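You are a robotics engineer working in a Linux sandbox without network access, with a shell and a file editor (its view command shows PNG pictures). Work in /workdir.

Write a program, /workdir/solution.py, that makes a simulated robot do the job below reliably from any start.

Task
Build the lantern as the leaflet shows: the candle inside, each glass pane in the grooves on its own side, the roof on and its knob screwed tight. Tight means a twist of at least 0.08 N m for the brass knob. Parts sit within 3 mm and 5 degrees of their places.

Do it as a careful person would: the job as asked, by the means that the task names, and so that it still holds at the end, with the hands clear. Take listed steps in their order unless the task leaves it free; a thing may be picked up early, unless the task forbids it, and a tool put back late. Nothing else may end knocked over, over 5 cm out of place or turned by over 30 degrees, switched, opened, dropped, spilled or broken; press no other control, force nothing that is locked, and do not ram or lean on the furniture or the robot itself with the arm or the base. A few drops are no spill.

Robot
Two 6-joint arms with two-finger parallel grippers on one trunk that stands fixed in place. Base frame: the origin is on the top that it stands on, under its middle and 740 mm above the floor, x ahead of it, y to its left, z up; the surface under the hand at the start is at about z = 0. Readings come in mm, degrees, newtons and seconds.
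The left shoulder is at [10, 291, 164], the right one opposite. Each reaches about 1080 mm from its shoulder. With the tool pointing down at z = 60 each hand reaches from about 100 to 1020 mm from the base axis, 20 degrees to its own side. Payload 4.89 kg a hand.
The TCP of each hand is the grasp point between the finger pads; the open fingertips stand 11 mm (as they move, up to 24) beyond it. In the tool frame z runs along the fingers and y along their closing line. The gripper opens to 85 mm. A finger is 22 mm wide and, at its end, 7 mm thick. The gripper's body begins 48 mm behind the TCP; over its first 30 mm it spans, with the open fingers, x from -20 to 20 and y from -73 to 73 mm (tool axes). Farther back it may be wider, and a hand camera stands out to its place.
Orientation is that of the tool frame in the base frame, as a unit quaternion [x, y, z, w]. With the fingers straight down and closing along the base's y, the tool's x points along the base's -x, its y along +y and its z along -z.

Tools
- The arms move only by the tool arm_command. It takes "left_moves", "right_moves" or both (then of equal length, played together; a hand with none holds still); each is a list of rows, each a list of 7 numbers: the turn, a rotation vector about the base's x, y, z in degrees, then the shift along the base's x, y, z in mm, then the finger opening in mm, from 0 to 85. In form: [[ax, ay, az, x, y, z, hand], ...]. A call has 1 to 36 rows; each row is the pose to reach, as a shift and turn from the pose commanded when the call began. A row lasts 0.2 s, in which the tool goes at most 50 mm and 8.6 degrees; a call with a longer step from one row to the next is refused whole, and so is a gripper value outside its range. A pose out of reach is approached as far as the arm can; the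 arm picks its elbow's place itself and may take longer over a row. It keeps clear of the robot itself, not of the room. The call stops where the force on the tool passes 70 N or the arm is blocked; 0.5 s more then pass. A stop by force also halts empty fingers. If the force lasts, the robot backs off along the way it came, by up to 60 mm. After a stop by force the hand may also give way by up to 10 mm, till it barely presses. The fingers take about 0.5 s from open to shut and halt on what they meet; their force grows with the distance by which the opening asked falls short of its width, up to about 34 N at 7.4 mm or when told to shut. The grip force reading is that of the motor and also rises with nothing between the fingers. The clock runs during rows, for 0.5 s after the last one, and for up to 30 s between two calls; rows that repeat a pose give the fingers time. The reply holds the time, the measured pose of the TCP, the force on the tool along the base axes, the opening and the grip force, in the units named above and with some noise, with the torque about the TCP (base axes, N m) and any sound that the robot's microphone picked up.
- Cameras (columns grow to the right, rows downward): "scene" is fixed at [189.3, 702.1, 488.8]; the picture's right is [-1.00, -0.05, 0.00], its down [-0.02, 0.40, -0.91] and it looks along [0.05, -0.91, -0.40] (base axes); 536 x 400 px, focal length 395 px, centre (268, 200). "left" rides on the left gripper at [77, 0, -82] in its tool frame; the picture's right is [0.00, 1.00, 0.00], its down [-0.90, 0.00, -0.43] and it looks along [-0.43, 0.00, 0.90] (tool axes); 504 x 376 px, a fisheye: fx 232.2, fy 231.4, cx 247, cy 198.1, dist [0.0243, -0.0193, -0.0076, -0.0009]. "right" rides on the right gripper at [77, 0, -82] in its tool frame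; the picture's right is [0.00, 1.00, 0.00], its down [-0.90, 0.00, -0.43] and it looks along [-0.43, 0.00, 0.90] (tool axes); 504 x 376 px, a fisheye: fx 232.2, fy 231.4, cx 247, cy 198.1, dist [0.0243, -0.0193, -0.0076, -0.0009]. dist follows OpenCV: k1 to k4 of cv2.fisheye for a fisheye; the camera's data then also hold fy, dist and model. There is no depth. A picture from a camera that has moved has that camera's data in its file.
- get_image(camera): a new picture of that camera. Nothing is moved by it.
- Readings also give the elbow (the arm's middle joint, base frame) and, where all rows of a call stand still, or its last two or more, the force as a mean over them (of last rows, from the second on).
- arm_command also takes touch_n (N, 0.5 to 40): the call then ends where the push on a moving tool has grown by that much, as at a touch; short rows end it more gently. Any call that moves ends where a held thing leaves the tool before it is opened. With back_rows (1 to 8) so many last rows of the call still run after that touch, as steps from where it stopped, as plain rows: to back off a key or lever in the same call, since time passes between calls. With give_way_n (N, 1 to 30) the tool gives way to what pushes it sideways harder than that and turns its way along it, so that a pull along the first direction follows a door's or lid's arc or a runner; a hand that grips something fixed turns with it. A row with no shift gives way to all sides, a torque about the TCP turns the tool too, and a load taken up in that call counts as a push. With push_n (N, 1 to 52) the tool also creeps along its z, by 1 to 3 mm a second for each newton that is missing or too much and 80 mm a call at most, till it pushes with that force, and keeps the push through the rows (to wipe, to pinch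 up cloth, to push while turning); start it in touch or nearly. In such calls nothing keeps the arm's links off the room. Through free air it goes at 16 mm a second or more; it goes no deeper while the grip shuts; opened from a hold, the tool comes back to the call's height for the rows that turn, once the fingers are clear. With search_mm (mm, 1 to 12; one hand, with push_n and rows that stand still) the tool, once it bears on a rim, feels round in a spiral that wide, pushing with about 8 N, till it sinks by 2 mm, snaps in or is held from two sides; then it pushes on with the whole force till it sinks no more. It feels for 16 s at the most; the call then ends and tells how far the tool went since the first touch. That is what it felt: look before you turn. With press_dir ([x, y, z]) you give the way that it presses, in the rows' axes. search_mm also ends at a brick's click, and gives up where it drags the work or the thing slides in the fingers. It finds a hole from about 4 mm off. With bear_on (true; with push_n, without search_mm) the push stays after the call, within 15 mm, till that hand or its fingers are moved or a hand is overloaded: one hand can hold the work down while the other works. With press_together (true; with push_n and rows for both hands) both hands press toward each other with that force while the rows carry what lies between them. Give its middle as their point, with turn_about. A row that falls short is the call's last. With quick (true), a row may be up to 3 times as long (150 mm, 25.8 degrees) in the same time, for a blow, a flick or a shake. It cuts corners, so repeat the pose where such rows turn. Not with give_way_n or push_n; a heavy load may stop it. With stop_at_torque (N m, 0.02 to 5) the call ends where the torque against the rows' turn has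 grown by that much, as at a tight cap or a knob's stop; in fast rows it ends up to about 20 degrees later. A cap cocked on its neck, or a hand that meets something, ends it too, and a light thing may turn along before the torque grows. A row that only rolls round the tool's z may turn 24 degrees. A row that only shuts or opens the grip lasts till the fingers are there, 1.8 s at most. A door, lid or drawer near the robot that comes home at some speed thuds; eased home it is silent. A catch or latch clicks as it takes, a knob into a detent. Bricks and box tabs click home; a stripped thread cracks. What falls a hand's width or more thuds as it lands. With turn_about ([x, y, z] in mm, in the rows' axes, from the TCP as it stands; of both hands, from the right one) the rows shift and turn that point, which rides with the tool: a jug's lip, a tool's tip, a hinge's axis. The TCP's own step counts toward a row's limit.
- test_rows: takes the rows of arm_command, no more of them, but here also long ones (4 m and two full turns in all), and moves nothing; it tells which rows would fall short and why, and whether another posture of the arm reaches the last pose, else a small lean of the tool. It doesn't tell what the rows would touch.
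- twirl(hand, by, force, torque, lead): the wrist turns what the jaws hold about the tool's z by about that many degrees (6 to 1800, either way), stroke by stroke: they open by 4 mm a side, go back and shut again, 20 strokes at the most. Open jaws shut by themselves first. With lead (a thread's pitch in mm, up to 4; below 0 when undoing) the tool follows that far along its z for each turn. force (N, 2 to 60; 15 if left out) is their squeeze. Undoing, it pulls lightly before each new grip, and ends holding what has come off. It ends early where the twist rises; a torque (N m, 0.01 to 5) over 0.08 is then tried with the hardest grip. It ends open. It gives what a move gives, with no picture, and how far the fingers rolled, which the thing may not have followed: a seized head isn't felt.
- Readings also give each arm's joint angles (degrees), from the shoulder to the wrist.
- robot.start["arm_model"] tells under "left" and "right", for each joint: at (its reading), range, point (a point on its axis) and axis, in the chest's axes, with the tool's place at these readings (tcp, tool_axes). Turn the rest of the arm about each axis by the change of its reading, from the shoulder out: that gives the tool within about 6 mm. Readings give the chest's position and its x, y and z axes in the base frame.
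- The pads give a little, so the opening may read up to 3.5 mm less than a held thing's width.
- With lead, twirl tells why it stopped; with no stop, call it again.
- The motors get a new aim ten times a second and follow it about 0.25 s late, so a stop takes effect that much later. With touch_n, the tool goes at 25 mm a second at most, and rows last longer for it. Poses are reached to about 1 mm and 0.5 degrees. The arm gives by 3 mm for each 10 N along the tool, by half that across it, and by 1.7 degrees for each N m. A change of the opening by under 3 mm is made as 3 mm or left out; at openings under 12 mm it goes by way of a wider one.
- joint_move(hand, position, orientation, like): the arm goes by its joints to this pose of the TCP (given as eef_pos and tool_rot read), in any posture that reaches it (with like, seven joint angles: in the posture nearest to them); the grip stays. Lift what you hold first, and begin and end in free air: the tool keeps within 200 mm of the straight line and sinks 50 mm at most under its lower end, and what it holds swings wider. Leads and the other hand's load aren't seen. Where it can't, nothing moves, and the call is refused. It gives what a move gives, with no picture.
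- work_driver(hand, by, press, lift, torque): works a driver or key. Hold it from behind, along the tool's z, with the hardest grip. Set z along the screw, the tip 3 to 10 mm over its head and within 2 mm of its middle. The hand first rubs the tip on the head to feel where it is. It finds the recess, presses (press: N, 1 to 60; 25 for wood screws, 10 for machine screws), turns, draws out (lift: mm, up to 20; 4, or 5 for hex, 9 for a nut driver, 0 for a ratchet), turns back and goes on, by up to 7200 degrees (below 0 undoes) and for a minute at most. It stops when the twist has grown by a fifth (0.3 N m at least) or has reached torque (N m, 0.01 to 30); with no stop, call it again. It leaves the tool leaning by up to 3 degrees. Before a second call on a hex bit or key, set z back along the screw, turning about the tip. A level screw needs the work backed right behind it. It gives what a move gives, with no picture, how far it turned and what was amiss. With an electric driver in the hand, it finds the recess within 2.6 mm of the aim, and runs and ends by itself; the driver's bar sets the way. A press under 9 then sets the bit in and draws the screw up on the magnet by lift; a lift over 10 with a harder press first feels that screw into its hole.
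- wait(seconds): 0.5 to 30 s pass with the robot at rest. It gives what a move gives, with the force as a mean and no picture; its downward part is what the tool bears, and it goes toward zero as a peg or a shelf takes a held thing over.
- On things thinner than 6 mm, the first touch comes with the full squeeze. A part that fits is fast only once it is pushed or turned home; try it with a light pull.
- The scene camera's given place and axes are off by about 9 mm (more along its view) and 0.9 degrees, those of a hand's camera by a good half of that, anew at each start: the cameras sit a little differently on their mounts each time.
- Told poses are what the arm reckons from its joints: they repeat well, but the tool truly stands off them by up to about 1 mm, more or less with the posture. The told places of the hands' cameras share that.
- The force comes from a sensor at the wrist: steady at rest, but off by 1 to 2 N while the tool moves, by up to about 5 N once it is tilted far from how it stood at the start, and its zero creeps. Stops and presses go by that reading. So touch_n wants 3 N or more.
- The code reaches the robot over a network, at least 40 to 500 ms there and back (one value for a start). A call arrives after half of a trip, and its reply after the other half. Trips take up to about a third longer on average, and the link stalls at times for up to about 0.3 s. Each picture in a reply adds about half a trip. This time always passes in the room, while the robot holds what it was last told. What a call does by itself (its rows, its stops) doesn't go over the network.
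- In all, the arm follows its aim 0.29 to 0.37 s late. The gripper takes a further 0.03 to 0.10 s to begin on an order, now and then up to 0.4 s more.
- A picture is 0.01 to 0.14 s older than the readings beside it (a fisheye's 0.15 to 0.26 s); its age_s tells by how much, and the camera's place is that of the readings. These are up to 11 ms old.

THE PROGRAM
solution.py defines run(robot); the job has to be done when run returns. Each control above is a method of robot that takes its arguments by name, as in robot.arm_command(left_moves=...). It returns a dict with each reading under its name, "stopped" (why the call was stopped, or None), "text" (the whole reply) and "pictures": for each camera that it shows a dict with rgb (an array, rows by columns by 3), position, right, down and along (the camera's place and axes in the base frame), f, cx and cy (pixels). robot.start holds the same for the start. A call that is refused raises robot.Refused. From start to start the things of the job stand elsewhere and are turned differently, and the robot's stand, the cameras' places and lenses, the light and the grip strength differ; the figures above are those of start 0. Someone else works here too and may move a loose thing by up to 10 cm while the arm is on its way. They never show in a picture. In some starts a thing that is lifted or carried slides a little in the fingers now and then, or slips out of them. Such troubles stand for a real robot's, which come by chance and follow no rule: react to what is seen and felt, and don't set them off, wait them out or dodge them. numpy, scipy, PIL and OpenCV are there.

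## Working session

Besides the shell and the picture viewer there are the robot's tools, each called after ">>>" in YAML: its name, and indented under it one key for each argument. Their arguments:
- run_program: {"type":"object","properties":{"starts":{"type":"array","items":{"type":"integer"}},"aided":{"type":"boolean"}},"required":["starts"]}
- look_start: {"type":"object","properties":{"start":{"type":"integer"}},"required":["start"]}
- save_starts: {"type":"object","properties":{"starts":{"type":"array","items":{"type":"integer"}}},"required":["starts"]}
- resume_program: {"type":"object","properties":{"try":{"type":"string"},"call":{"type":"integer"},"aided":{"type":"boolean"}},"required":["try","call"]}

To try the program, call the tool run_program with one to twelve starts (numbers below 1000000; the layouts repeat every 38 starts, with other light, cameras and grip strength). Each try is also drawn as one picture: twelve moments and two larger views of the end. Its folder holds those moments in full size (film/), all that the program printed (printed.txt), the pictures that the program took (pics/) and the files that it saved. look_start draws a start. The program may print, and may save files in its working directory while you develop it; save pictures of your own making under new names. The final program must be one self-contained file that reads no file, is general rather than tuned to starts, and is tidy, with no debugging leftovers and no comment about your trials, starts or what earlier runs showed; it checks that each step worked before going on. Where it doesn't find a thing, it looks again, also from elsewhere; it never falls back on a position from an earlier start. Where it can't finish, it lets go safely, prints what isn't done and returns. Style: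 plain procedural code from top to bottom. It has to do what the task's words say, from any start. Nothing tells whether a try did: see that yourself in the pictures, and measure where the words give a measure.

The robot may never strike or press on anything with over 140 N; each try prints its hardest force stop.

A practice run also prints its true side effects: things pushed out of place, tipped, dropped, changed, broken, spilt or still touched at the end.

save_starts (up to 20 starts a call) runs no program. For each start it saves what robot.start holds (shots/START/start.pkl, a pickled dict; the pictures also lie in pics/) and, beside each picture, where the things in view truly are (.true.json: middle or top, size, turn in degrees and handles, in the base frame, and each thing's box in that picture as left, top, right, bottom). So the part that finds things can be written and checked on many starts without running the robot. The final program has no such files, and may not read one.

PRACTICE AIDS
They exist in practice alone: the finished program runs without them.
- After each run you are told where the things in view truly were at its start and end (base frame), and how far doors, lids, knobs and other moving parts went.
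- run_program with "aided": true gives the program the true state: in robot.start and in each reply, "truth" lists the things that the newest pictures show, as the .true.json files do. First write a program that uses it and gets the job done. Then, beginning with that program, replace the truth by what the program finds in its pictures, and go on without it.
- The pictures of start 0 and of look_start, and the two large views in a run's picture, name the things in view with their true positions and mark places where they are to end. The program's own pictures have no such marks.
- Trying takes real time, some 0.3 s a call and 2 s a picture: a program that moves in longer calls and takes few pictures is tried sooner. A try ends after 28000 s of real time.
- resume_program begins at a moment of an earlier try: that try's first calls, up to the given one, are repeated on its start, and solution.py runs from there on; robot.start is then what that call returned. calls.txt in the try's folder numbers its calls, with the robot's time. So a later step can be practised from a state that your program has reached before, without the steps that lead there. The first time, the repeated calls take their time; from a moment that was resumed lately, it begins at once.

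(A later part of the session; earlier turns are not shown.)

```bash
cd /workdir; cat dev/fit.py dev/survey.py
```

```text
# ---------------------------------------------------------------- fitting a thing's edges to pictures

def box(x, y, low, high):
    return lattice([-x, x], [-y, y], [low, high])


def turned_body(*profile):
    return np.concatenate([ring(radius, z, 36) for radius, z in profile])


BODIES = {"post": np.r_[box(8, 8, 2.5, 130), box(5.5, 5.5, 0, 1)], "pane": box(41, 1.5, 0, 108), "roof": box(60, 60, 0, 13),
          "candle": turned_body((19, 0), (19, 16)),
          "knob": turned_body((7.5, 0), (11, 9.5), (12.8, 13), (12.8, 18), (11.8, 22), (9.5, 25), (6, 26))}


def edge_points(corners, centre, pitch=0.75):
    """Points along a closed polygon; each row is the point, the edge's direction and its outer side."""
    rows = []
    for a, b in zip(corners, np.roll(corners, -1, 0)):
        count = max(1, int(np.linalg.norm(b - a) / pitch))
        points = a + (b - a) * ((np.arange(count) + 0.5) / count)[:, None]
        rows.append(np.stack(np.broadcast_arrays(points, (b - a) / np.linalg.norm(b - a), points - centre), 1))
    return np.concatenate(rows)


def outline(body, eye):
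    """Silhouette of a convex body as seen from the eye."""
    centre = body.mean(0)
    axes = np.linalg.svd((centre - eye)[None])[2]
    local = (body - eye) @ axes.T
    hull = cv2.convexHull((local[:, 1:] / local[:, :1]).astype(np.float32), returnPoints=False)[:, 0]
    return edge_points(body[hull], centre)


def free_sockets():
    return [socket for socket in SOCKETS if not any(np.allclose(socket, place) for place in state["built"].values())]


def edges_of(name, eye):
    """Edges of a thing that show from the eye, in its own frame; the lantern's are those of its upper parts."""
    if name != "base":
        return outline(BODIES[kind(name)], eye)
    tops = ["roof"] if "roof" in state["built"] else [post for post in POSTS if post in state["built"]]
    return np.concatenate([outline(apply(state["built"][top], BODIES[kind(top)]), eye) for top in tops] +
                          [edge_points(apply(socket, ring(11.67, 18, 4, 45)), apply(socket, 18 * UP))
                           for socket in free_sockets()])


def lantern_at(pose):
    return {"base": pose, **{name: pose @ place for name, place in state["built"].items()}}


def screens_for(name, pose, view):
    """Blocks that may hide a thing which stands at the pose."""
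    if name == "base":
        return blocks({**state["things"], **view["load"], **lantern_at(pose)})
    return blocks({**state["things"], **view["load"]}, [name])


def shade_of(name, view):
    """A picture in which the thing is darker than what lies around it."""
    rgb = view["rgb"].astype(np.float32)
    if name == "roof" or name == "base" and "roof" in state["built"]:
        return -np.log((rgb[..., 0] + 6) / (rgb[..., 1] + 6)) - 0.2 * np.log(rgb.mean(2) + 6)
    if kind(name) in ("base", "post"):
        return rgb.mean(2) / np.percentile(rgb.mean(2), 75)
    if name == "candle":
        return -0.5 * rgb[..., 2] / np.percentile(rgb[..., 2], 75)
    channel, sign = {"red": (0, -1), "green": (0, 1), "blue": (2, -1), "yellow": (2, 1), "knob": (2, 1)}[name]
    return sign * np.log((rgb[..., channel] + 20) / (rgb[..., 1] + 20))


def find_edges(view, shade, edges, reach):
    """For each model point, the nearby pixel at which the shade rises most toward the outer side."""
    pixels = project(view, edges[:, 0])
    along = project(view, edges[:, 0] + 0.1 * edges[:, 1]) - pixels
    along /= np.linalg.norm(along, axis=1)[:, None] + 1e-9
    normal = along[:, ::-1] * [1, -1]
    normal *= np.sign(((project(view, edges[:, 0] + 0.01 * edges[:, 2]) - pixels) * normal).sum(1))[:, None]
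    offsets = np.arange(-reach - 1, reach + 1.01, 0.25)
    spots = pixels[:, None] + offsets[None, :, None] * normal[:, None]
    profile = sum(sample(shade, spots + k * along[:, None], cv2.INTER_CUBIC) for k in (-0.8, 0, 0.8)) / 3
    rise = cv2.GaussianBlur(profile[:, 4:] - profile[:, :-4], (9, 1), 1.5)
    offsets = offsets[2:-2]
    best = np.argmax((rise * (1 - 0.4 * (offsets / (reach + 1)) ** 2))[:, 1:-1], 1) + 1
    before, peak, after = (rise[np.arange(len(best)), best + k] for k in (-1, 0, 1))
    bend = np.minimum(before - 2 * peak + after, -1e-9)
    found = offsets[best] + 0.25 * np.clip((before - after) / (2 * bend), -2, 2)
    return pixels + normal * found[:, None], normal, (peak > 0.03) & (np.abs(found) < reach)


def fit_edges(views, name, pose, spread, reaches=(5, 2.5, 1.5), pivot=0.0):
    """Pose at which a thing's edges lie on the pictured ones, and for each view the share of its edges that do.

    spread tells how far it may be off along and about its own axes; it turns about the height pivot.
    """
    spread = vec(*spread)
    free = np.flatnonzero(spread)
    shades = [shade_of(name, view) for view in views]

    def posed(values):
        full = np.zeros(6)
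        full[free] = values[:-1]
        return pose @ frame(full[:3] + pivot * UP, turn(full[3:])) @ frame(-pivot * UP)

    def distances(values):
        return [((project(view, apply(posed(values), points)) - pixels) * normal).sum(1) + values[-1]
                for view, points, pixels, normal in seen]

    def misfit(values):
        apart = np.concatenate(distances(values)) / scatter
        return np.r_[np.sign(apart) * np.sqrt(np.log1p(apart ** 2) * 20 / len(apart)), values / np.r_[spread[free], 0.3]]

    values = np.zeros(len(free) + 1)
    for reach in reaches:
        seen, totals, now, scatter = [], [], posed(values), reach / 4
        for view, shade in zip(views, shades):
            edges = edges_of(name, apply(np.linalg.inv(now), view["pose"][:3, 3]))
            points = apply(now, edges[:, 0])
            chosen = np.unique(np.round(project(view, points)), axis=0, return_index=True)[1]
            edges = edges[chosen[unhidden(view, points[chosen], screens_for(name, now, view))]]
            if len(edges):
                placed = edges @ now[:3, :3].T + [now[:3, 3], np.zeros(3), np.zeros(3)]
                pixels, normal, good = find_edges(view, shade, placed, reach)
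                seen.append((view, edges[good, 0], pixels[good], normal[good]))
                totals.append(len(edges))
        if sum(len(entry[1]) for entry in seen) < 15:
            return pose, np.zeros(1)
        values = least_squares(misfit, values, max_nfev=15).x
    state["last_fit"] = (views, seen, posed(values), values)
    return posed(values), np.array([(np.abs(apart) < 0.8).sum() for apart in distances(values)]) / np.maximum(totals, 15)


def groove_evidence(views, pose):
    """For each side of a post, how strongly the pictures show a groove there."""
    evidence = np.zeros(4)
    for view in views:
        light = np.log(view["rgb"].astype(np.float32).mean(2) + 6)
        for side in range(4):
            face = pose @ standing([0, 0, 0], 90 * side)
            eye = apply(np.linalg.inv(face), view["pose"][:3, 3])
            lines = [lattice([5, 6, 7], [0], [130])]
            if eye[0] > 40:
                lines.append(lattice([8], [0], np.arange(80, 128, 4)))
            for line in lines:
                points = apply(face, line + lattice([0], [0, -5, 5], [0])[:, None])
                seen = unhidden(view, points[0], blocks(state["things"]))
                middle, left, right = sample(light, project(view, points))
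                if seen.any():
                    evidence[side] += np.minimum(np.abs(middle - left), np.abs(middle - right))[seen].mean()
    return evidence


def turn_to_grooves(views, pose):
    """A post's pose, turned so that its two grooves face along its own x and y."""
    evidence = groove_evidence(views, pose)
    lead = evidence - np.roll(evidence, 2)
    sureness = np.minimum(lead, np.roll(lead, -1))
    if sureness.max() < 0.05:
        raise Trouble("cannot tell where a post's grooves are")
    return pose @ standing([0, 0, 0], 90 * np.argmax(sureness))

# ---------------------------------------------------------------- surveying the table

YAWS = {"base": range(0, 90, 4), "roof": range(0, 90, 5), "pane": range(0, 180, 5), "leaflet": range(-140, -39, 3)}
LEAST_SCORE = {"base": 0.5, "roof": 0.55, "pane": 0.25, "post": 0.5, "candle": 0.45, "knob": 0.3, "leaflet": 1.3}
HOLDER = {"post": "rack", "pane": "tray"}
OVERVIEWS = [(200, 0, 330), (330, 280, 310), (460, 250, 350), (330, 60, 350), (440, -150, 350), (280, -200, 330)]


def spread_of(name, shift):
    """How far a standing thing may be off: in place, in lean and in yaw."""
    return shift, shift, 0, 2.0 * (kind(name) == "pane"), 0, 0 if name in ("candle", "knob") else shift


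def refine(name, pose, views):
    """Fit a roughly placed thing to the views that are nearest to it."""
    centre = apply(pose, UP * BLOCKS[kind(name)][-1][3])[None]
    views = [view for view in views if unhidden(view, centre, screens_for(name, pose, view))[0] or name == "base"]
    views = sorted(views, key=lambda view: np.linalg.norm(view["pose"][:3, 3] - centre))[:5]
    turns = (0, 22, 45, 67) if kind(name) == "post" else (0,)
    return max((fit_edges(views, name, pose @ standing([0, 0, 0], yaw), spread_of(name, 10), (7, 4, 2, 1.5))
                for yaw in turns), key=lambda fit: fit[1].mean())


def stand_on_table_or_holder(name, pose, views):
    heights = (6, 0) if kind(name) in HOLDER else (0,)
    return max((refine(name, shifted(pose, z * UP), views) for z in heights), key=lambda fit: fit[1].mean())[0]


def record(name, pose):
    things = state["things"]
    things.update(lantern_at(pose) if name == "base" else {name: pose})
    if kind(name) in HOLDER and name not in state["built"] and pose[2, 3] > 3:
        things[f"{HOLDER[kind(name)]} of {name}"] = standing(at_height(pose[:3, 3], 0), yaw_of(pose))


def lantern_marks():
    marks = marks_of("base") if "roof" not in state["built"] else []
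    for name, place in state["built"].items():
        if kind(name) in ("post", "roof"):
            marks += [(colour, weight, apply(place, points)) for colour, weight, points in marks_of(name)]
    total = sum(max(0, weight) for _, weight, _ in marks)
    return [(colour, weight / total, points) for colour, weight, points in marks]


def find_all(views):
    """Find the lantern, the leaflet and all loose parts anew in the views."""
    things, middle = state["things"], vec(340, -20, 0)
    earlier = things.get("base")
    held = [state[hand]["held"]["name"] for hand in HANDS if state[hand]["held"]]
    loose = [name for name in ("roof", *PANES, *POSTS, "candle", "knob") if name not in state["built"] and name not in held]
    for name in ("base", "leaflet", *state["built"], *loose):
        things.pop(name, None)
    pose, score = best_match(survey_grid(views, middle, vec(440, 640), 7, []), marks_of("leaflet"), YAWS["leaflet"])
    if score > LEAST_SCORE["leaflet"]:
        things["leaflet"] = pose @ frame(133 * UP, turn([54, 0, 0]))
    grid = survey_grid(views, middle, vec(360, 620), 4, blocks(things, [n for n in things if n != "leaflet"]))
    yaws = YAWS["base"] if earlier is None else yaw_of(earlier) + np.arange(-44, 45, 4)
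    pose, score = best_match(grid, lantern_marks(), yaws)
    if score < LEAST_SCORE["base"] * (0.7 if state["built"] else 1):
        if earlier is not None:
            record("base", earlier)
        raise Trouble("the base is not to be seen")
    record("base", refine("base", pose, views)[0])
    taken = [(things["base"][:3, 3], 75)]
    for name in loose:
        if name == "candle" or name == "knob" and "candle" not in loose:
            grid = survey_grid(views, middle, vec(360, 620), 4, blocks(things))
        pose, score = best_match(grid, marks_of(name), YAWS.get(kind(name), [0]), taken)
        if score > LEAST_SCORE[kind(name)]:
            record(name, stand_on_table_or_holder(name, pose, views))
            taken.append((things[name][:3, 3], 28))


def overview(hand):
    """Pictures of the whole table from above."""
    views = []
    for x, y, z in OVERVIEWS:
        pose = pointing_down([x, y * SIDE[hand], z], 0)
        if clearance(hand, [pose], state[hand]["gap"])[0] > 0:
            travel(hand, pose)
            views.append(look(hand))
    return views


def calibrate_camera(hand):
    side, views = SIDE[hand], []
    for x, y, z, yaw in ((330, 100, 330, 0), (300, 100, 200, 110), (300, 100, 200, 0), (300, 100, 200, -110), (300, 0, 200, 0)):
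        go(hand, pointing_down([x, y * side, z], yaw * side))
        views.append(look(hand))
    fix, matches = calibrate(views)
    if matches < 100:
        raise Trouble(f"the {hand} camera's pictures of the table do not agree")
    state[hand]["fix"] = fix
    return [{**view, **corrected(view["picture"], fix)} for view in views]


def first_survey():
    for hand in HANDS:
        go(hand, raised(state[hand]["aim"], 330))
    go("right", pointing_down([330, -250, 400], 0), parked("right"))
    views = calibrate_camera("left")
    go("left", pointing_down([280, 120, 380], 0), parked("left"))
    views += calibrate_camera("right")
    find_all(views + overview("right"))
```

```bash
cd /workdir; cat dev/job.py
```

```text
# ---------------------------------------------------------------- choosing how to move a part

GRIP_HEIGHT = {"candle": 30.5, "post": 118, "pane": 102, "roof": 58, "knob": 32}
GRIP_EVERY = {"candle": 15, "post": 90, "pane": 180, "roof": 90, "knob": 15}
WIDTH = {"candle": 37, "post": 16, "pane": 3, "roof": 28, "knob": 25.5}
OPENING = {"candle": 58, "post": 36, "pane": 24, "roof": 50, "knob": 45}
DEPTH = {"candle": 7, "post": 18, "pane": 112, "roof": 9, "knob": 5}
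LOOK_FROM = {"candle": 15, "post": 65, "pane": 30, "roof": 20, "knob": 15}
TOUCH = {"candle": 4, "post": 7, "pane": 5, "roof": 6, "knob": 4}
PLAY = {"candle": 1.2, "post": 1.8, "pane": 0.8, "roof": 1.0, "knob": 1.0}


def grips_of(name):
    """Poses of the tool, in the part's frame, at which it can hold the part; each with its lean."""
    return [(abs(lean), pointing_down([0, 0, GRIP_HEIGHT[kind(name)] - 12], yaw) @
             frame([0, 0, 0], turn([0, lean, 0])) @ frame(-12 * UP))
            for lean in (0, -15, 15, -28) for yaw in range(0, 360, GRIP_EVERY[kind(name)])]


def places_of(name, first_side=None):
    """Poses in the base's frame at which the part is where it belongs."""
    if kind(name) == "post":
        return free_sockets()
    if kind(name) == "pane":
        side = 90 * (PANES.index(name) + (state["first side"] if first_side is None else first_side))
        return [standing(spin(side) @ vec(0, -45, 22), side + flip) for flip in (0, 180)]
    height = {"candle": 22, "roof": 125, "knob": 184}[name]
    return [standing(height * UP, yaw) for yaw in range(0, 360, 90 if name == "roof" else 60)]


def column_room(hand, poses, name, load=()):
    """Room for the hand on its way straight down to each of the poses."""
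    columns = [shifted(pose, UP * t * max(0, travel_height(pose, load) - pose[2, 3]))
               for pose in poses for t in (0, 0.25, 0.55, 1)]
    return clearance(hand, columns, OPENING[kind(name)], [name]).reshape(-1, 4).min(1)


def turn_cost(a, b):
    return 0.008 * abs(wrap(heading(a[:3, 1]) - heading(b[:3, 1])))


def best_place(hand, name, grip, places):
    """Merit of the best of the places for a part that is held with this grip, and that place."""
    poses = [state["things"]["base"] @ place @ grip for place in places]
    room = column_room(hand, poses, name, load_spheres(name, grip))
    merits = [min(r, 12) - turn_cost(pose, pointing_down([0, 0, 0], 0)) for r, pose in zip(room, poses)]
    return max(merits), places[int(np.argmax(merits))]


def best_grip(name, places):
    """Merit of the best way to take the part to one of the places, with the hand and the grip for it."""
    best = (-np.inf, None, None)
    for hand in HANDS:
        grips = grips_of(name)
        poses = [state["things"][name] @ grip for _, grip in grips]
        merits = [min(room, 12) - 0.25 * lean - turn_cost(pose, state[hand]["aim"]) - (state[hand]["aim"][2, 3] > 600) * 2
                  - 4 * sum(gap_between(pose, failed)[1] < 20 for failed in state["failed grips"])
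                  for room, (lean, _), pose in zip(column_room(hand, poses, name), grips, poses)]
        for k in np.argsort(merits)[::-1]:
            if merits[k] > best[0]:
                shortage = min(0, best_place(hand, name, grips[k][1], places)[0] - 10)
                best = max(best, (merits[k] + shortage, hand, grips[k][1]), key=lambda way: way[0])
    return best


def roomiest(hand, poses):
    """The first of the poses that leaves the hand enough room, or else the one that leaves most."""
    held = state[hand]["held"]
    load = load_spheres(held["name"], held["grip"]) if held else ()
    poses = [raised(pose, travel_height(pose, load)) for pose in poses]
    return poses[int(np.argmax(np.minimum(clearance(hand, poses, state[hand]["gap"], load=load), 10)))]


def level_shift(pose, x, y):
    """The tool's pose shifted along the level directions of its own x and y."""
    across = pose[:3, 1] * [1, 1, 0]
    return shifted(pose, x * np.cross(UP, across) + y * across)


# ---------------------------------------------------------------- taking a part

def locate(name, views, shift, least=0.35):
    """Correct the pose of a thing that stands about where it was last seen."""
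    pose, shares = fit_edges(views, name, state["things"][name], spread_of(name, shift))
    if shares.min() < least:
        raise Trouble(f"the {name} is not where it was")
    record(name, pose)
    return pose


def check_hold(hand):
    held = state[hand]["held"]
    if abs(reading(hand, "finger_gap") - WIDTH[kind(held["name"])]) > 2:
        raise Trouble(f"the {held['name']} is not between the fingers")


def look_at_load(hand):
    """Take a picture and correct from it how the part sits in the fingers."""
    check_hold(hand)
    held, view = state[hand]["held"], look(hand)
    name = held["name"]
    pivot, yaw = GRIP_HEIGHT[kind(name)] - 8, float(name not in ("candle", "knob"))
    pose, share = fit_edges([view], name, view["load"][name], (0.4, 0.4, 0.3, 0.3, 0.3, 0.5 * yaw), (2.5, 1.5), pivot)
    slid, better = fit_edges([view], name, view["load"][name], (3, 3, 4, 3, 3, 2 * yaw), (12, 6, 3, 1.5), pivot)
    if better[0] > share[0] + 0.12:
        pose = slid
    held["grip"] = np.linalg.inv(pose) @ view["tool"]
    view["load"][name] = pose
    return view


def take(name):
    """Look at the part from two sides, grip it and lift it; returns the hand that holds it."""
    things = state["things"]
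    if name not in things:
        raise Trouble(f"the {name} is not to be seen")
    if name == PANES[0]:
        state["first side"] = max(range(4), key=lambda side: min(
            best_grip(pane, places_of(pane, side))[0] for pane in PANES if pane in things))
    merit, hand, grip = best_grip(name, places_of(name))
    if merit < -14:
        raise Trouble(f"no arm can get at the {name}")
    make_way_for(hand)
    state["hand"] = hand
    goal = things[name] @ grip
    travel(hand, roomiest(hand, [level_shift(goal, x, y) for x in (-30, 0, 30) for y in (65, -65)]), gap=OPENING[kind(name)])
    views = [look(hand)]
    seen = refine(name, things[name], views)[0]
    things[name] = standing(seen[:3, 3], yaw_of(things[name]) + wrap(yaw_of(seen) - yaw_of(things[name]), 90))
    goal = things[name] @ grip
    locate(name, views, 2)
    travel(hand, shifted(goal, 52 * UP))
    views.append(look(hand))
    pose = locate(name, views, 3)
    upright = standing(pose[:3, 3], yaw_of(pose))
    goal = shifted(upright @ grip, apply(pose, grip[:3, 3]) - apply(upright, grip[:3, 3]))
    if kind(name) == "post":
        pose = turn_to_grooves(views, pose)
        upright = standing(pose[:3, 3], yaw_of(pose))
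    settle(hand, shifted(goal, 45 * UP), np.zeros(3), 0.7)
    state["failed grips"].append(goal)
    go(hand, shifted(state[hand]["aim"], -45 * UP), step=5, touch_n=6)
    go(hand, gap=0, rest=2)
    tool = tool_pose(hand)
    things.pop(name)
    state[hand]["held"] = {"name": name, "grip": centred(tool, pose, name), "from": state[hand]["aim"]}
    look_at_load(hand)
    go(hand, shifted(state[hand]["aim"], 24 * UP), step=4, rest=0)
    check_hold(hand)
    state["failed grips"].clear()
    return hand


def centred(tool, pose, name):
    """The grip on a part that stood at the pose, once the pads have centred and straightened it."""
    grip = np.linalg.inv(pose) @ tool
    across = grip[:3, 1] * [1, 1, 0]
    if kind(name) in ("post", "pane"):
        across = np.round(across)
    across /= np.linalg.norm(across)
    axes = turn(np.degrees(np.cross(grip[:3, 1], across))) @ grip[:3, :3]
    return frame(grip[:3, 3] - across * (grip[:3, 3] @ across), axes)


# ---------------------------------------------------------------- putting a part in

def settle(hand, goal, point, tolerance):
    """Bring a point that rides with the tool over its goal, trying out the arm's small steps."""
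    aim, lags, tried = goal, [], []
    for _ in range(6):
        go(hand, aim)
        reached = apply(tool_pose(hand), point)
        error = np.linalg.norm((reached - apply(goal, point))[:2])
        if error < tolerance:
            return
        tried.append((error, aim))
        lags.append((reached - apply(aim, point)) * [1, 1, 0])
        aim = shifted(goal, -np.mean(lags, 0))
    go(hand, min(tried, key=lambda entry: entry[0])[1])


def seat_for(name, place, views):
    """Where the part has to go: a pane between its two posts as they stand, any other part by the base."""
    seat = state["things"]["base"] @ place
    if kind(name) != "pane":
        return seat
    tops = []
    for post in sorted(POSTS, key=lambda post: np.linalg.norm(state["things"][post][:3, 3] - seat[:3, 3]))[:2]:
        pose, _ = fit_edges(views, post, state["things"][post], (0.3, 0.3, 0, 0.25, 0.25, 1), (2, 1.5))
        tops.append(apply(pose, 130 * UP))
    yaw = yaw_of(seat) + wrap(heading(tops[1] - tops[0]) - yaw_of(seat), 180)
    return standing(at_height(np.mean(tops, 0), seat[2, 3]), yaw)


def sink(hand, name, seat):
    """Lower the part till it touches; returns how far above its seat it is then."""
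    held, depth = state[hand]["held"], DEPTH[kind(name)]
    start = state[hand]["aim"]
    drop = start[2, 3] - (seat @ held["grip"])[2, 3]
    heights = [h for h in np.arange(drop - 1, -5, -1.0) if h > depth - 5 or h < 7]
    move(hand, *[shifted(start, UP * (h - drop)) for h in heights], step=5, rest=0, touch_n=TOUCH[kind(name)])
    check_hold(hand)
    return (tool_pose(hand) @ np.linalg.inv(held["grip"]))[2, 3] - seat[2, 3]


def put(hand):
    """Carry the held part to the lantern, feel it into its place and let go."""
    things, held = state["things"], state[hand]["held"]
    name = held["name"]
    depth, play = DEPTH[kind(name)], PLAY[kind(name)]
    merit, place = best_place(hand, name, held["grip"], places_of(name))
    goal = things["base"] @ place @ held["grip"]
    centre = frame(at_height(things["base"][:3, 3], goal[2, 3]), goal[:3, :3])
    back = -150 if name == "roof" else -60
    travel(hand, roomiest(hand, [level_shift(centre, x, y) for x, y in ((back, 0), (back, 60), (back, -60), (0, back), (0, -back), (0, 0))]))
    locate("base", [look_at_load(hand)], 4)
    for attempt, (x, y) in enumerate([(0, 0), *ring(play, 0, 6, 90)[:, :2], (0, 0), *ring(1.8 * play, 0, 8, 90)[:, :2]]):
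        if attempt % 7 == 0:
            travel(hand, shifted(things["base"] @ place @ held["grip"], UP * (depth + LOOK_FROM[kind(name)])))
            views = [look_at_load(hand)]
            if name != "roof":
                locate("base", views, 1.0, 0.3)
            seat = seat_for(name, place, views)
        goal = level_shift(shifted(seat @ held["grip"], UP * (depth + 4)), x, y)
        settle(hand, goal, np.linalg.inv(held["grip"])[:3, 3], 0.3)
        above = sink(hand, name, seat)
        if above < 2.5:
            break
        go(hand, raised(state[hand]["aim"], goal[2, 3]), step=8, rest=0)
    else:
        raise Trouble(f"the {name} does not go in")
    go(hand, shifted(state[hand]["aim"], 0.6 * UP), gap=OPENING[kind(name)] - 4, rest=2)
    state[hand]["held"] = None
    state["built"][name] = place
    record("base", things["base"])
    go(hand, shifted(state[hand]["aim"], 52 * UP), step=15)
    view = look(hand)
    pose, share = fit_edges([view], name, things[name], spread_of(name, 2), (3, 1.5))


def tighten(hand):
    """Screw the knob down till the wrist feels it go tight."""
    things = state["things"]
    for _ in range(8):
        knob = things["knob"]
        poses = [pointing_down(knob[:3, 3] + UP * GRIP_HEIGHT["knob"], yaw) for yaw in range(0, 360, 30)]
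        room = np.minimum(column_room(hand, poses, "knob"), 60)
        goal = poses[int(np.argmax(room + np.roll(room, 2) + np.roll(room, -2)))]
        travel(hand, shifted(goal, 45 * UP), gap=OPENING["knob"])
        view = look(hand)
        locate("base", [view], 4)
        goal = frame(things["knob"][:3, 3] + UP * GRIP_HEIGHT["knob"], goal[:3, :3])
        settle(hand, shifted(goal, 30 * UP), np.zeros(3), 0.4)
        go(hand, shifted(state[hand]["aim"], -31 * UP), step=5, touch_n=6)
        reply = order("twirl", hand=hand, by=900, force=15, torque=0.12, lead=1.0)
        state[hand].update(aim=tool_pose(hand), gap=OPENING["knob"])
        state["built"]["knob"] = shifted(state["built"]["knob"], -UP * abs(reply["fingers rolled"]) / 360)
        record("base", things["base"])
        go(hand, shifted(state[hand]["aim"], 45 * UP), step=15)
        if "torque asked for" in (reply["stopped"] or ""):
            return
    raise Trouble("the knob does not go tight")


def begin(robot):
    state.update({"robot": robot, "reply": robot.start, "things": {}, "built": {}, "failed grips": [], "hand": "right"})
    for hand in HANDS:
        pose = tool_pose(hand)
        told = corrected(robot.start["pictures"][hand], np.zeros(10))["told"]
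        state[hand] = {"aim": pose, "gap": 85.0, "fix": np.zeros(12), "held": None,
                       "mount": np.linalg.inv(frame(CAMERA_AT, pose[:3, :3].T @ told[:3, :3])),
                       "shoulder": vec(*robot.start["arm_model"][hand]["point"][0]) + robot.start["chest position"]}


def take_stock():
    """After a mishap: let go of nothing that is held, go up and find everything anew."""
    hand = state["hand"]
    order("wait", seconds=1.0)
    held = state[hand]["held"]
    if held and abs(reading(hand, "finger_gap") - WIDTH[kind(held["name"])]) > 2:
        state[hand]["held"] = held = None
    if not held:
        move(hand, gap=max(state[hand]["gap"], min(85.0, float(reading(hand, "finger_gap")) + 16)))
    find_all(overview(hand))


def build_in(name):
    for attempt in range(5):
        try:
            if attempt:
                take_stock()
            return put(state["hand"] if state[state["hand"]]["held"] else take(name))
        except Trouble as trouble:
            print(f"{name}: {trouble}")
    raise Trouble(f"the {name} is not in its place")


def run(robot):
    begin(robot)
    first_survey()
    for name in PARTS:
        build_in(name)
    tighten(state["hand"])
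    travel(state["hand"], parked(state["hand"]))
```

```bash
cd /workdir; cat dev/find.py dev/dbg.py dev/lib.py dev/sum.sh dev/build.sh dev/ed.py
```

```text
# ---------------------------------------------------------------- finding things by their colours

def ramp(values, low, high):
    return np.clip((values - low) / (high - low), 0, 1)


def colour_maps(view):
    """How much each pixel looks like each of COLOURS, judged against the table's wood."""
    if "colours" not in view:
        rgb = cv2.GaussianBlur(view["rgb"].astype(np.float32), (0, 0), 0.7) + 6
        tones = np.log(np.dstack([rgb.mean(2), rgb[..., 0] / rgb[..., 1], rgb[..., 2] / rgb[..., 1]]))
        woody = (tones[..., 0] > 4.2) & (np.abs(tones[..., 1] - 0.25) < 0.2) & (np.abs(tones[..., 2] + 0.5) < 0.3)
        light, red, blue = np.moveaxis(tones - np.median(tones[woody], 0), 2, 0)
        tint = red + 0.17 * light
        neutral = ramp(np.abs(tint), 0.2, 0.12)
        crimson = ramp(red + blue, 0.36, 0.48) * ramp(red, 0.25, 0.35)
        view["colours"] = np.dstack([
            crimson,
            neutral * ramp(blue, -0.17, -0.32) * ramp(light, -0.9, -0.6),
            ramp(tint, -0.16, -0.28) * ramp(blue, 0.1, 0.0),
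            ramp(blue, 0.5, 0.62),
            ramp(blue, 0.18, 0.28) * ramp(blue, 0.6, 0.5) * ramp(light, -0.1, 0.15),
            ramp(light, -0.45, -0.7) * ramp(tint, 0.25, 0.15) * ramp(red, -0.1, 0.0),
            ramp(tint, 0.12, 0.2) * (1 - crimson),
            neutral * ramp(np.abs(blue), 0.22, 0.12) * ramp(light, -0.7, -0.45)])
    return view["colours"]


def marks_of(name):
    """Groups of points of a thing that show a colour (weight above zero) or must not show it."""
    sloping = np.tan(np.radians(36))
    return {
        "base": [("dark", 0.7, ring(63.6, 22, 4, 45)), ("dark", -0.7, ring(45, 22, 4)), ("yellow", 0.3, ring(21.5, 27))],
        "candle": [("white", 1, ring(13, 16)), ("white", -2, ring(31, 10))],
        "knob": [("yellow", 1, np.r_[ring(7, 16), [16 * UP]]), ("yellow", -1, ring(20, 16)), ("yellow", -1, [55 * UP])],
        "roof": [("copper", 1, np.r_[ring(74, 10, 4, 45), ring(52, 10, 4), ring(30, 22)]),
                 ("copper", -1, np.r_[ring(74, 10, 4, 17), ring(74, 10, 4, -17)])],
        "post": [("dark", 1, lattice([0], [0], [40, 70, 100, 125])), ("dark", -0.5, ring(18, 125))],
        "pane": [(name, 1, lattice([-35, 35], [0], [40, 70, 100])), (name, -0.5, lattice([-50, 50], [0], [70, 100])),
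                 (name, -0.5, lattice([-35, 35], [-14, 14], [100]))],
        "leaflet": [("white", 1, [(x, (z - 133) * sloping, z) for x in (-195, -70, 70, 195) for z in (16, 70, 125)]),
                    ("wood", 1, np.r_[lattice([-180, -60, 60, 180], [-112], [0]), lattice([-228, 228], [-85], [0])]),
                    ("white", -1, [(x, (z - 133) * sloping, z) for x in (-228, 228) for z in (16, 70)])],
    }[kind(name)]


def votes(views, points, screens):
    """Share of the views that show each colour at the points."""
    total, count = 0, 0.3
    for view in views:
        nearness = 400 / np.maximum(np.linalg.norm(points - view["pose"][:3, 3], axis=-1), 300)
        weight = (unhidden(view, points, screens + blocks(view["load"])) * nearness ** 2)[..., None]
        total, count = total + weight * sample(colour_maps(view), project(view, points)), count + weight
    return total / count


def survey_grid(views, centre, half, pitch, screens):
    return {"views": views, "centre": centre, "half": half, "pitch": pitch, "screens": screens, "levels": {}}


def score_map(grid, marks, yaw):
    """How well the marks, turned by yaw, match the pictures with their origin at each grid point."""
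    score = 0
    for colour, weight, points in marks:
        for x, y, z in np.asarray(points) @ spin(yaw).T:
            if z not in grid["levels"]:
                level = votes(grid["views"], level_grid(grid["centre"], grid["half"], grid["pitch"], z), grid["screens"])
                grid["levels"][z] = dict(zip(COLOURS, cv2.split(level.astype(np.float32))))
            level = grid["levels"][z][colour]
            shift = np.array([[1, 0, -x / grid["pitch"]], [0, 1, -y / grid["pitch"]]])
            score = score + cv2.warpAffine(level, shift, level.shape[::-1]) * (weight / len(points))
    return score


def best_match(grid, marks, yaws, taken=()):
    """Pose and score of the marks' best match, away from the places that are taken."""
    scores = np.array([score_map(grid, marks, yaw) for yaw in yaws])
    places = level_grid(grid["centre"], grid["half"], grid["pitch"], 0)
    for place, radius in taken:
        scores[:, np.linalg.norm(places - at_height(place, 0), axis=-1) < radius] = -1
    k, row, column = np.unravel_index(np.argmax(scores), scores.shape)
    return standing(places[row, column], yaws[k]), float(scores[k, row, column])

# ---- dev instrumentation (not part of the final program)
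import pickle, time, traceback, copy
np.set_printoptions(suppress=True, linewidth=250, precision=2)
LOG = open('log.txt', 'a'); DBG = {'n': 0, 'calls': 0, 'truth': {}, 'quiet': 0}
def log(*a):
    print(f"[{DBG['calls']}]", *a, file=LOG); LOG.flush()
def ps(p):
    return f"{np.round(p[:3,3],2)} y{yaw_of(p):.2f} l{np.round(np.degrees(p[:2,2]),2)}"
def brief(h):
    r = state['reply']
    return f"{h[0]} t{r['time_s']} p{r[h+'_eef_pos']} F{r[h+'_wrist_force']} T{r[h+'_ft_torque']} gap {r[h+'_finger_gap']}"
def snapshot():
    return copy.deepcopy({k: v for k, v in state.items() if k not in ('robot', 'reply', 'last_fit')})
def hook(name, before=None, after=None):
    inner = globals()[name]
    def outer(*a, **k):
        if before: before(*a, **k)
        r = inner(*a, **k)
        if after: after(r, *a, **k)
        return r
    globals()[name] = outer
class Counted:
    def __init__(self, robot): self.robot = robot; self.Refused = robot.Refused; self.start = robot.start
    def __getattr__(self, k):
        def call(**a):
            DBG['calls'] += 1
            r = getattr(self.robot, k)(**a)
            if k == 'get_image': DBG['truth'] = r.get('truth')
            if r.get('stopped') and 'touch_n' not in a or r.get('stopped') and 'as was asked' not in r['stopped']: log('STOP', k, r['stopped'][:110])
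            extra = {x: y for x, y in r.items() if not x.startswith(('left', 'right', 'chest', 'time', 'truth', 'pictures', 'text', 'stopped', 'taken'))}
            if extra: log('EXTRA', k, extra)
            return r
        return call
def after_look(v, hand):
    DBG['n'] += 1; v['id'] = DBG['n']; v['hand'] = hand; v['truth'] = DBG['truth']
    pickle.dump({**v, 'state': snapshot()}, open(f"v{DBG['n']:03d}.pkl", 'wb'))
hook('look', after=after_look)
TN = {'base': 'lantern base', 'candle': 'battery candle', 'knob': 'brass knob', 'roof': 'copper roof', 'post': 'grooved post', 'pane': 'glass pane'}
def versus(name, pose, views):
    T = [t for v in views for t in (v.get('truth') or []) if t['name'] == TN.get(kind(name))]
    if not T: return ''
    c = apply(pose, UP * {'base': 15, 'candle': 17, 'knob': 13, 'roof': 32, 'post': 65, 'pane': 54}[kind(name)])
    t = min(T[::-1], key=lambda t: np.linalg.norm(c - t['centre']))
    return f"| err {np.round(c - t['centre'], 1)} yaw {wrap(yaw_of(pose) - t['yaw'], 90) if name not in ('candle', 'knob') else 0:.1f} tilt {t['tilt']}"
def after_fit(r, views, name, pose, spread, *a, **k):
    if not DBG['quiet']:
        d = np.linalg.inv(pose) @ r[0]
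        log(f"  fit {name} v{[v.get('id') for v in views]} s{spread[0]} q{r[1]} d{np.round(d[:3,3],2)} r{np.round(turn_of(d[:3,:3]),2)} {ps(r[0])}", versus(name, r[0], views))
hook('fit_edges', after=after_fit)
def quiet(*a, **k): DBG['quiet'] += 1
def after_refine(r, name, pose, views):
    DBG['quiet'] -= 1; log(f"  found {name} score {DBG['score']:.2f} moved {gap_between(pose, r[0])[0]:.1f} q{r[1].mean():.2f} {ps(r[0])}", versus(name, r[0], views))
hook('refine', quiet, after_refine)
hook('best_match', after=lambda r, *a, **k: DBG.update(score=r[1]))
hook('calibrate', after=lambda r, v: log('cal', *r))
hook('find_all', before=lambda views: log('FIND', [v.get('id') for v in views]), after=lambda r, v: log('missing', [n for n in (*PARTS, 'leaflet') if n not in state['things']]))
def before_take(name):
    log('TAKE', name, f"cpu {time.process_time():.0f}"); pickle.dump(snapshot(), open(f"state{DBG['calls']}.pkl", 'wb'))
hook('take', before_take)
hook('put', lambda h: log('PUT', h, 'grip', ps(state[h]['held']['grip'])))
hook('groove_evidence', after=lambda r, *a: log('  grooves', r))
def before_sink(h, name, seat):
    part = tool_pose(h) @ np.linalg.inv(state[h]['held']['grip']); d = np.linalg.inv(seat) @ part
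    DBG['peck'] = f"off {np.round(d[:3,3],2)} rot {np.round(turn_of(d[:3,:3]),2)}"
hook('sink', before_sink, lambda r, h, name, seat: log(f"  peck {name} {DBG['peck']} -> above {r:.1f}", brief(h)))
def print(*a, **k):
    if k: return __builtins__['print'](*a, **k) if isinstance(__builtins__, dict) else __builtins__.print(*a, **k)
    log('PRINT', *a)
def before_stock():
    h = state['hand']; held = state[h]['held']
    log('STOCK', brief(h), held and held['name'])
hook('take_stock', before_stock)
def after_overview(views, hand):
    if DBG['n'] > 16:
        T = {(t['name'], tuple(t['centre'])): t for v in views for t in v['truth'] or []}
        for t in T.values():
            if 'holder' not in t['name'] and 'leaf' not in t['name'] and (t['tilt'] > 4 or t['foot_top_z'][0] < 2 and t['name'] in ('grooved post', 'glass pane')): log('  ODD', t)
hook('overview', after=after_overview)
_run = run
def run(robot):
    try: _run(Counted(robot)); log('END ok', state['reply']['time_s'], f"cpu {time.process_time():.0f}")
    except Exception: log('END crash', traceback.format_exc())
import sys, pickle, json, glob
sys.path.insert(0, '/workdir/dev')
from core import *
from PIL import Image
np.set_printoptions(suppress=True, linewidth=200, precision=2)
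def ld(f): return pickle.load(open(f, 'rb'))
def save(im, name='a'): Image.fromarray(np.clip(im, 0, 255).astype(np.uint8)).save(f'/workdir/tmp/{name}.png')
def tile(ims, cols):
    ims = [i if i.ndim == 3 else np.dstack([i] * 3) for i in ims]
    h = max(i.shape[0] for i in ims); w = max(i.shape[1] for i in ims)
    W = np.zeros((h * ((len(ims) + cols - 1) // cols), w * cols, 3), np.uint8)
    for k, i in enumerate(ims): W[k // cols * h:k // cols * h + i.shape[0], k % cols * w:k % cols * w + i.shape[1]] = np.clip(i, 0, 255)
    return W
def zoom(view, centre, half, s=6, pts=(), colour=(0, 255, 0)):
    c = np.round(project(view, centre)).astype(int)
    M = np.array([[s, 0, (half - c[0]) * s], [0, s, (half - c[1]) * s]], float)
    im = cv2.warpAffine(view['rgb'], M, (2 * half * s, 2 * half * s), flags=cv2.INTER_CUBIC)
    for p in (project(view, pts) if len(pts) else []):
        q = M @ np.r_[p, 1]
        if abs(q).max() < 1e4: cv2.circle(im, tuple(np.round(q * 16).astype(int)), 16, colour, -1, cv2.LINE_AA, 4)
    return im
def things(s):
    seen = {}
    for f in glob.glob(f'/workdir/shots/{s}/pics/*.true.json'):
        d = json.load(open(f))
        for t in (d if isinstance(d, list) else d.get('things', d)):
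            seen[(t['name'], tuple(t['centre']))] = t
    return [t for k, t in sorted(seen.items())]
def load_modules(g, *names):
    for f in names: exec(open(f'/workdir/dev/{f}.py').read(), g)
def fitpic(k=0, half=None, s=None, size=400):
    views, seen, pose, values = state['last_fit']
    view, pts, pix, nrm = seen[k]
    m = project(view, apply(pose, pts)); c = (m.min(0) + m.max(0)) / 2
    half = half or np.ptp(m, axis=0).max() / 2 + 8; s = size / 2 / half
    M = np.array([[s, 0, (half - c[0]) * s], [0, s, (half - c[1]) * s]], float)
    im = cv2.warpAffine(view['rgb'], M, (size, size), flags=cv2.INTER_CUBIC)
    for P, col in ((pix, (255, 0, 255)), (m, (0, 255, 0))):
        for p in P: cv2.circle(im, tuple(np.round(M @ np.r_[p, 1] * 16).astype(int)), 10, col, -1, cv2.LINE_AA, 4)
    return im
def load_all(g): load_modules(g, 'plan', 'find', 'fit', 'survey', 'job')
def lv(run, n):
    v = ld(f'/workdir/runs/{run}/v{n:03d}.pkl'); state.update(v.pop('state')); return v
def ps(p): return f"{np.round(p[:3,3],2)} y{yaw_of(p):.2f} l{np.round(np.degrees(p[:2,2]),2)}"
def gam(im, g=0.65): return 255 * (np.clip(im, 0, 255) / 255.) ** g
#!/bin/bash
# short summary of runs: sum.sh 018 [pattern]
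for d in /workdir/runs/$1_start*; do echo "== $(basename $d)"; grep -E "${2:-STOP|EXTRA|PRINT|ODD|END|Error|missing \[.+\]}" $d/log.txt | cut -c1-${3:-200} | head -${4:-14}; done
#!/bin/bash
cd /workdir/dev
cat core.py plan.py find.py fit.py survey.py job.py "$@" > ../solution.py
python -c "import ast;ast.parse(open('/workdir/solution.py').read())" && wc -l ../solution.py
def sub(f, *pairs):
    s=open(f'/workdir/dev/{f}.py').read()
    for a,b in zip(pairs[::2],pairs[1::2]):
        assert s.count(a)==1,(f,a,s.count(a)); s=s.replace(a,b)
    open(f'/workdir/dev/{f}.py','w').write(s)
def func(f, name, new):
    import re
    s=open(f'/workdir/dev/{f}.py').read()
    a=s.index(f'def {name}(')
    m=re.search(r'\n\n\n(?=\S)', s[a:])
    b=a+m.start()+1 if m else len(s)
    open(f'/workdir/dev/{f}.py','w').write(s[:a]+new.strip('\n')+'\n'+s[b:] if new.strip() else s[:a]+s[b+2:])
```

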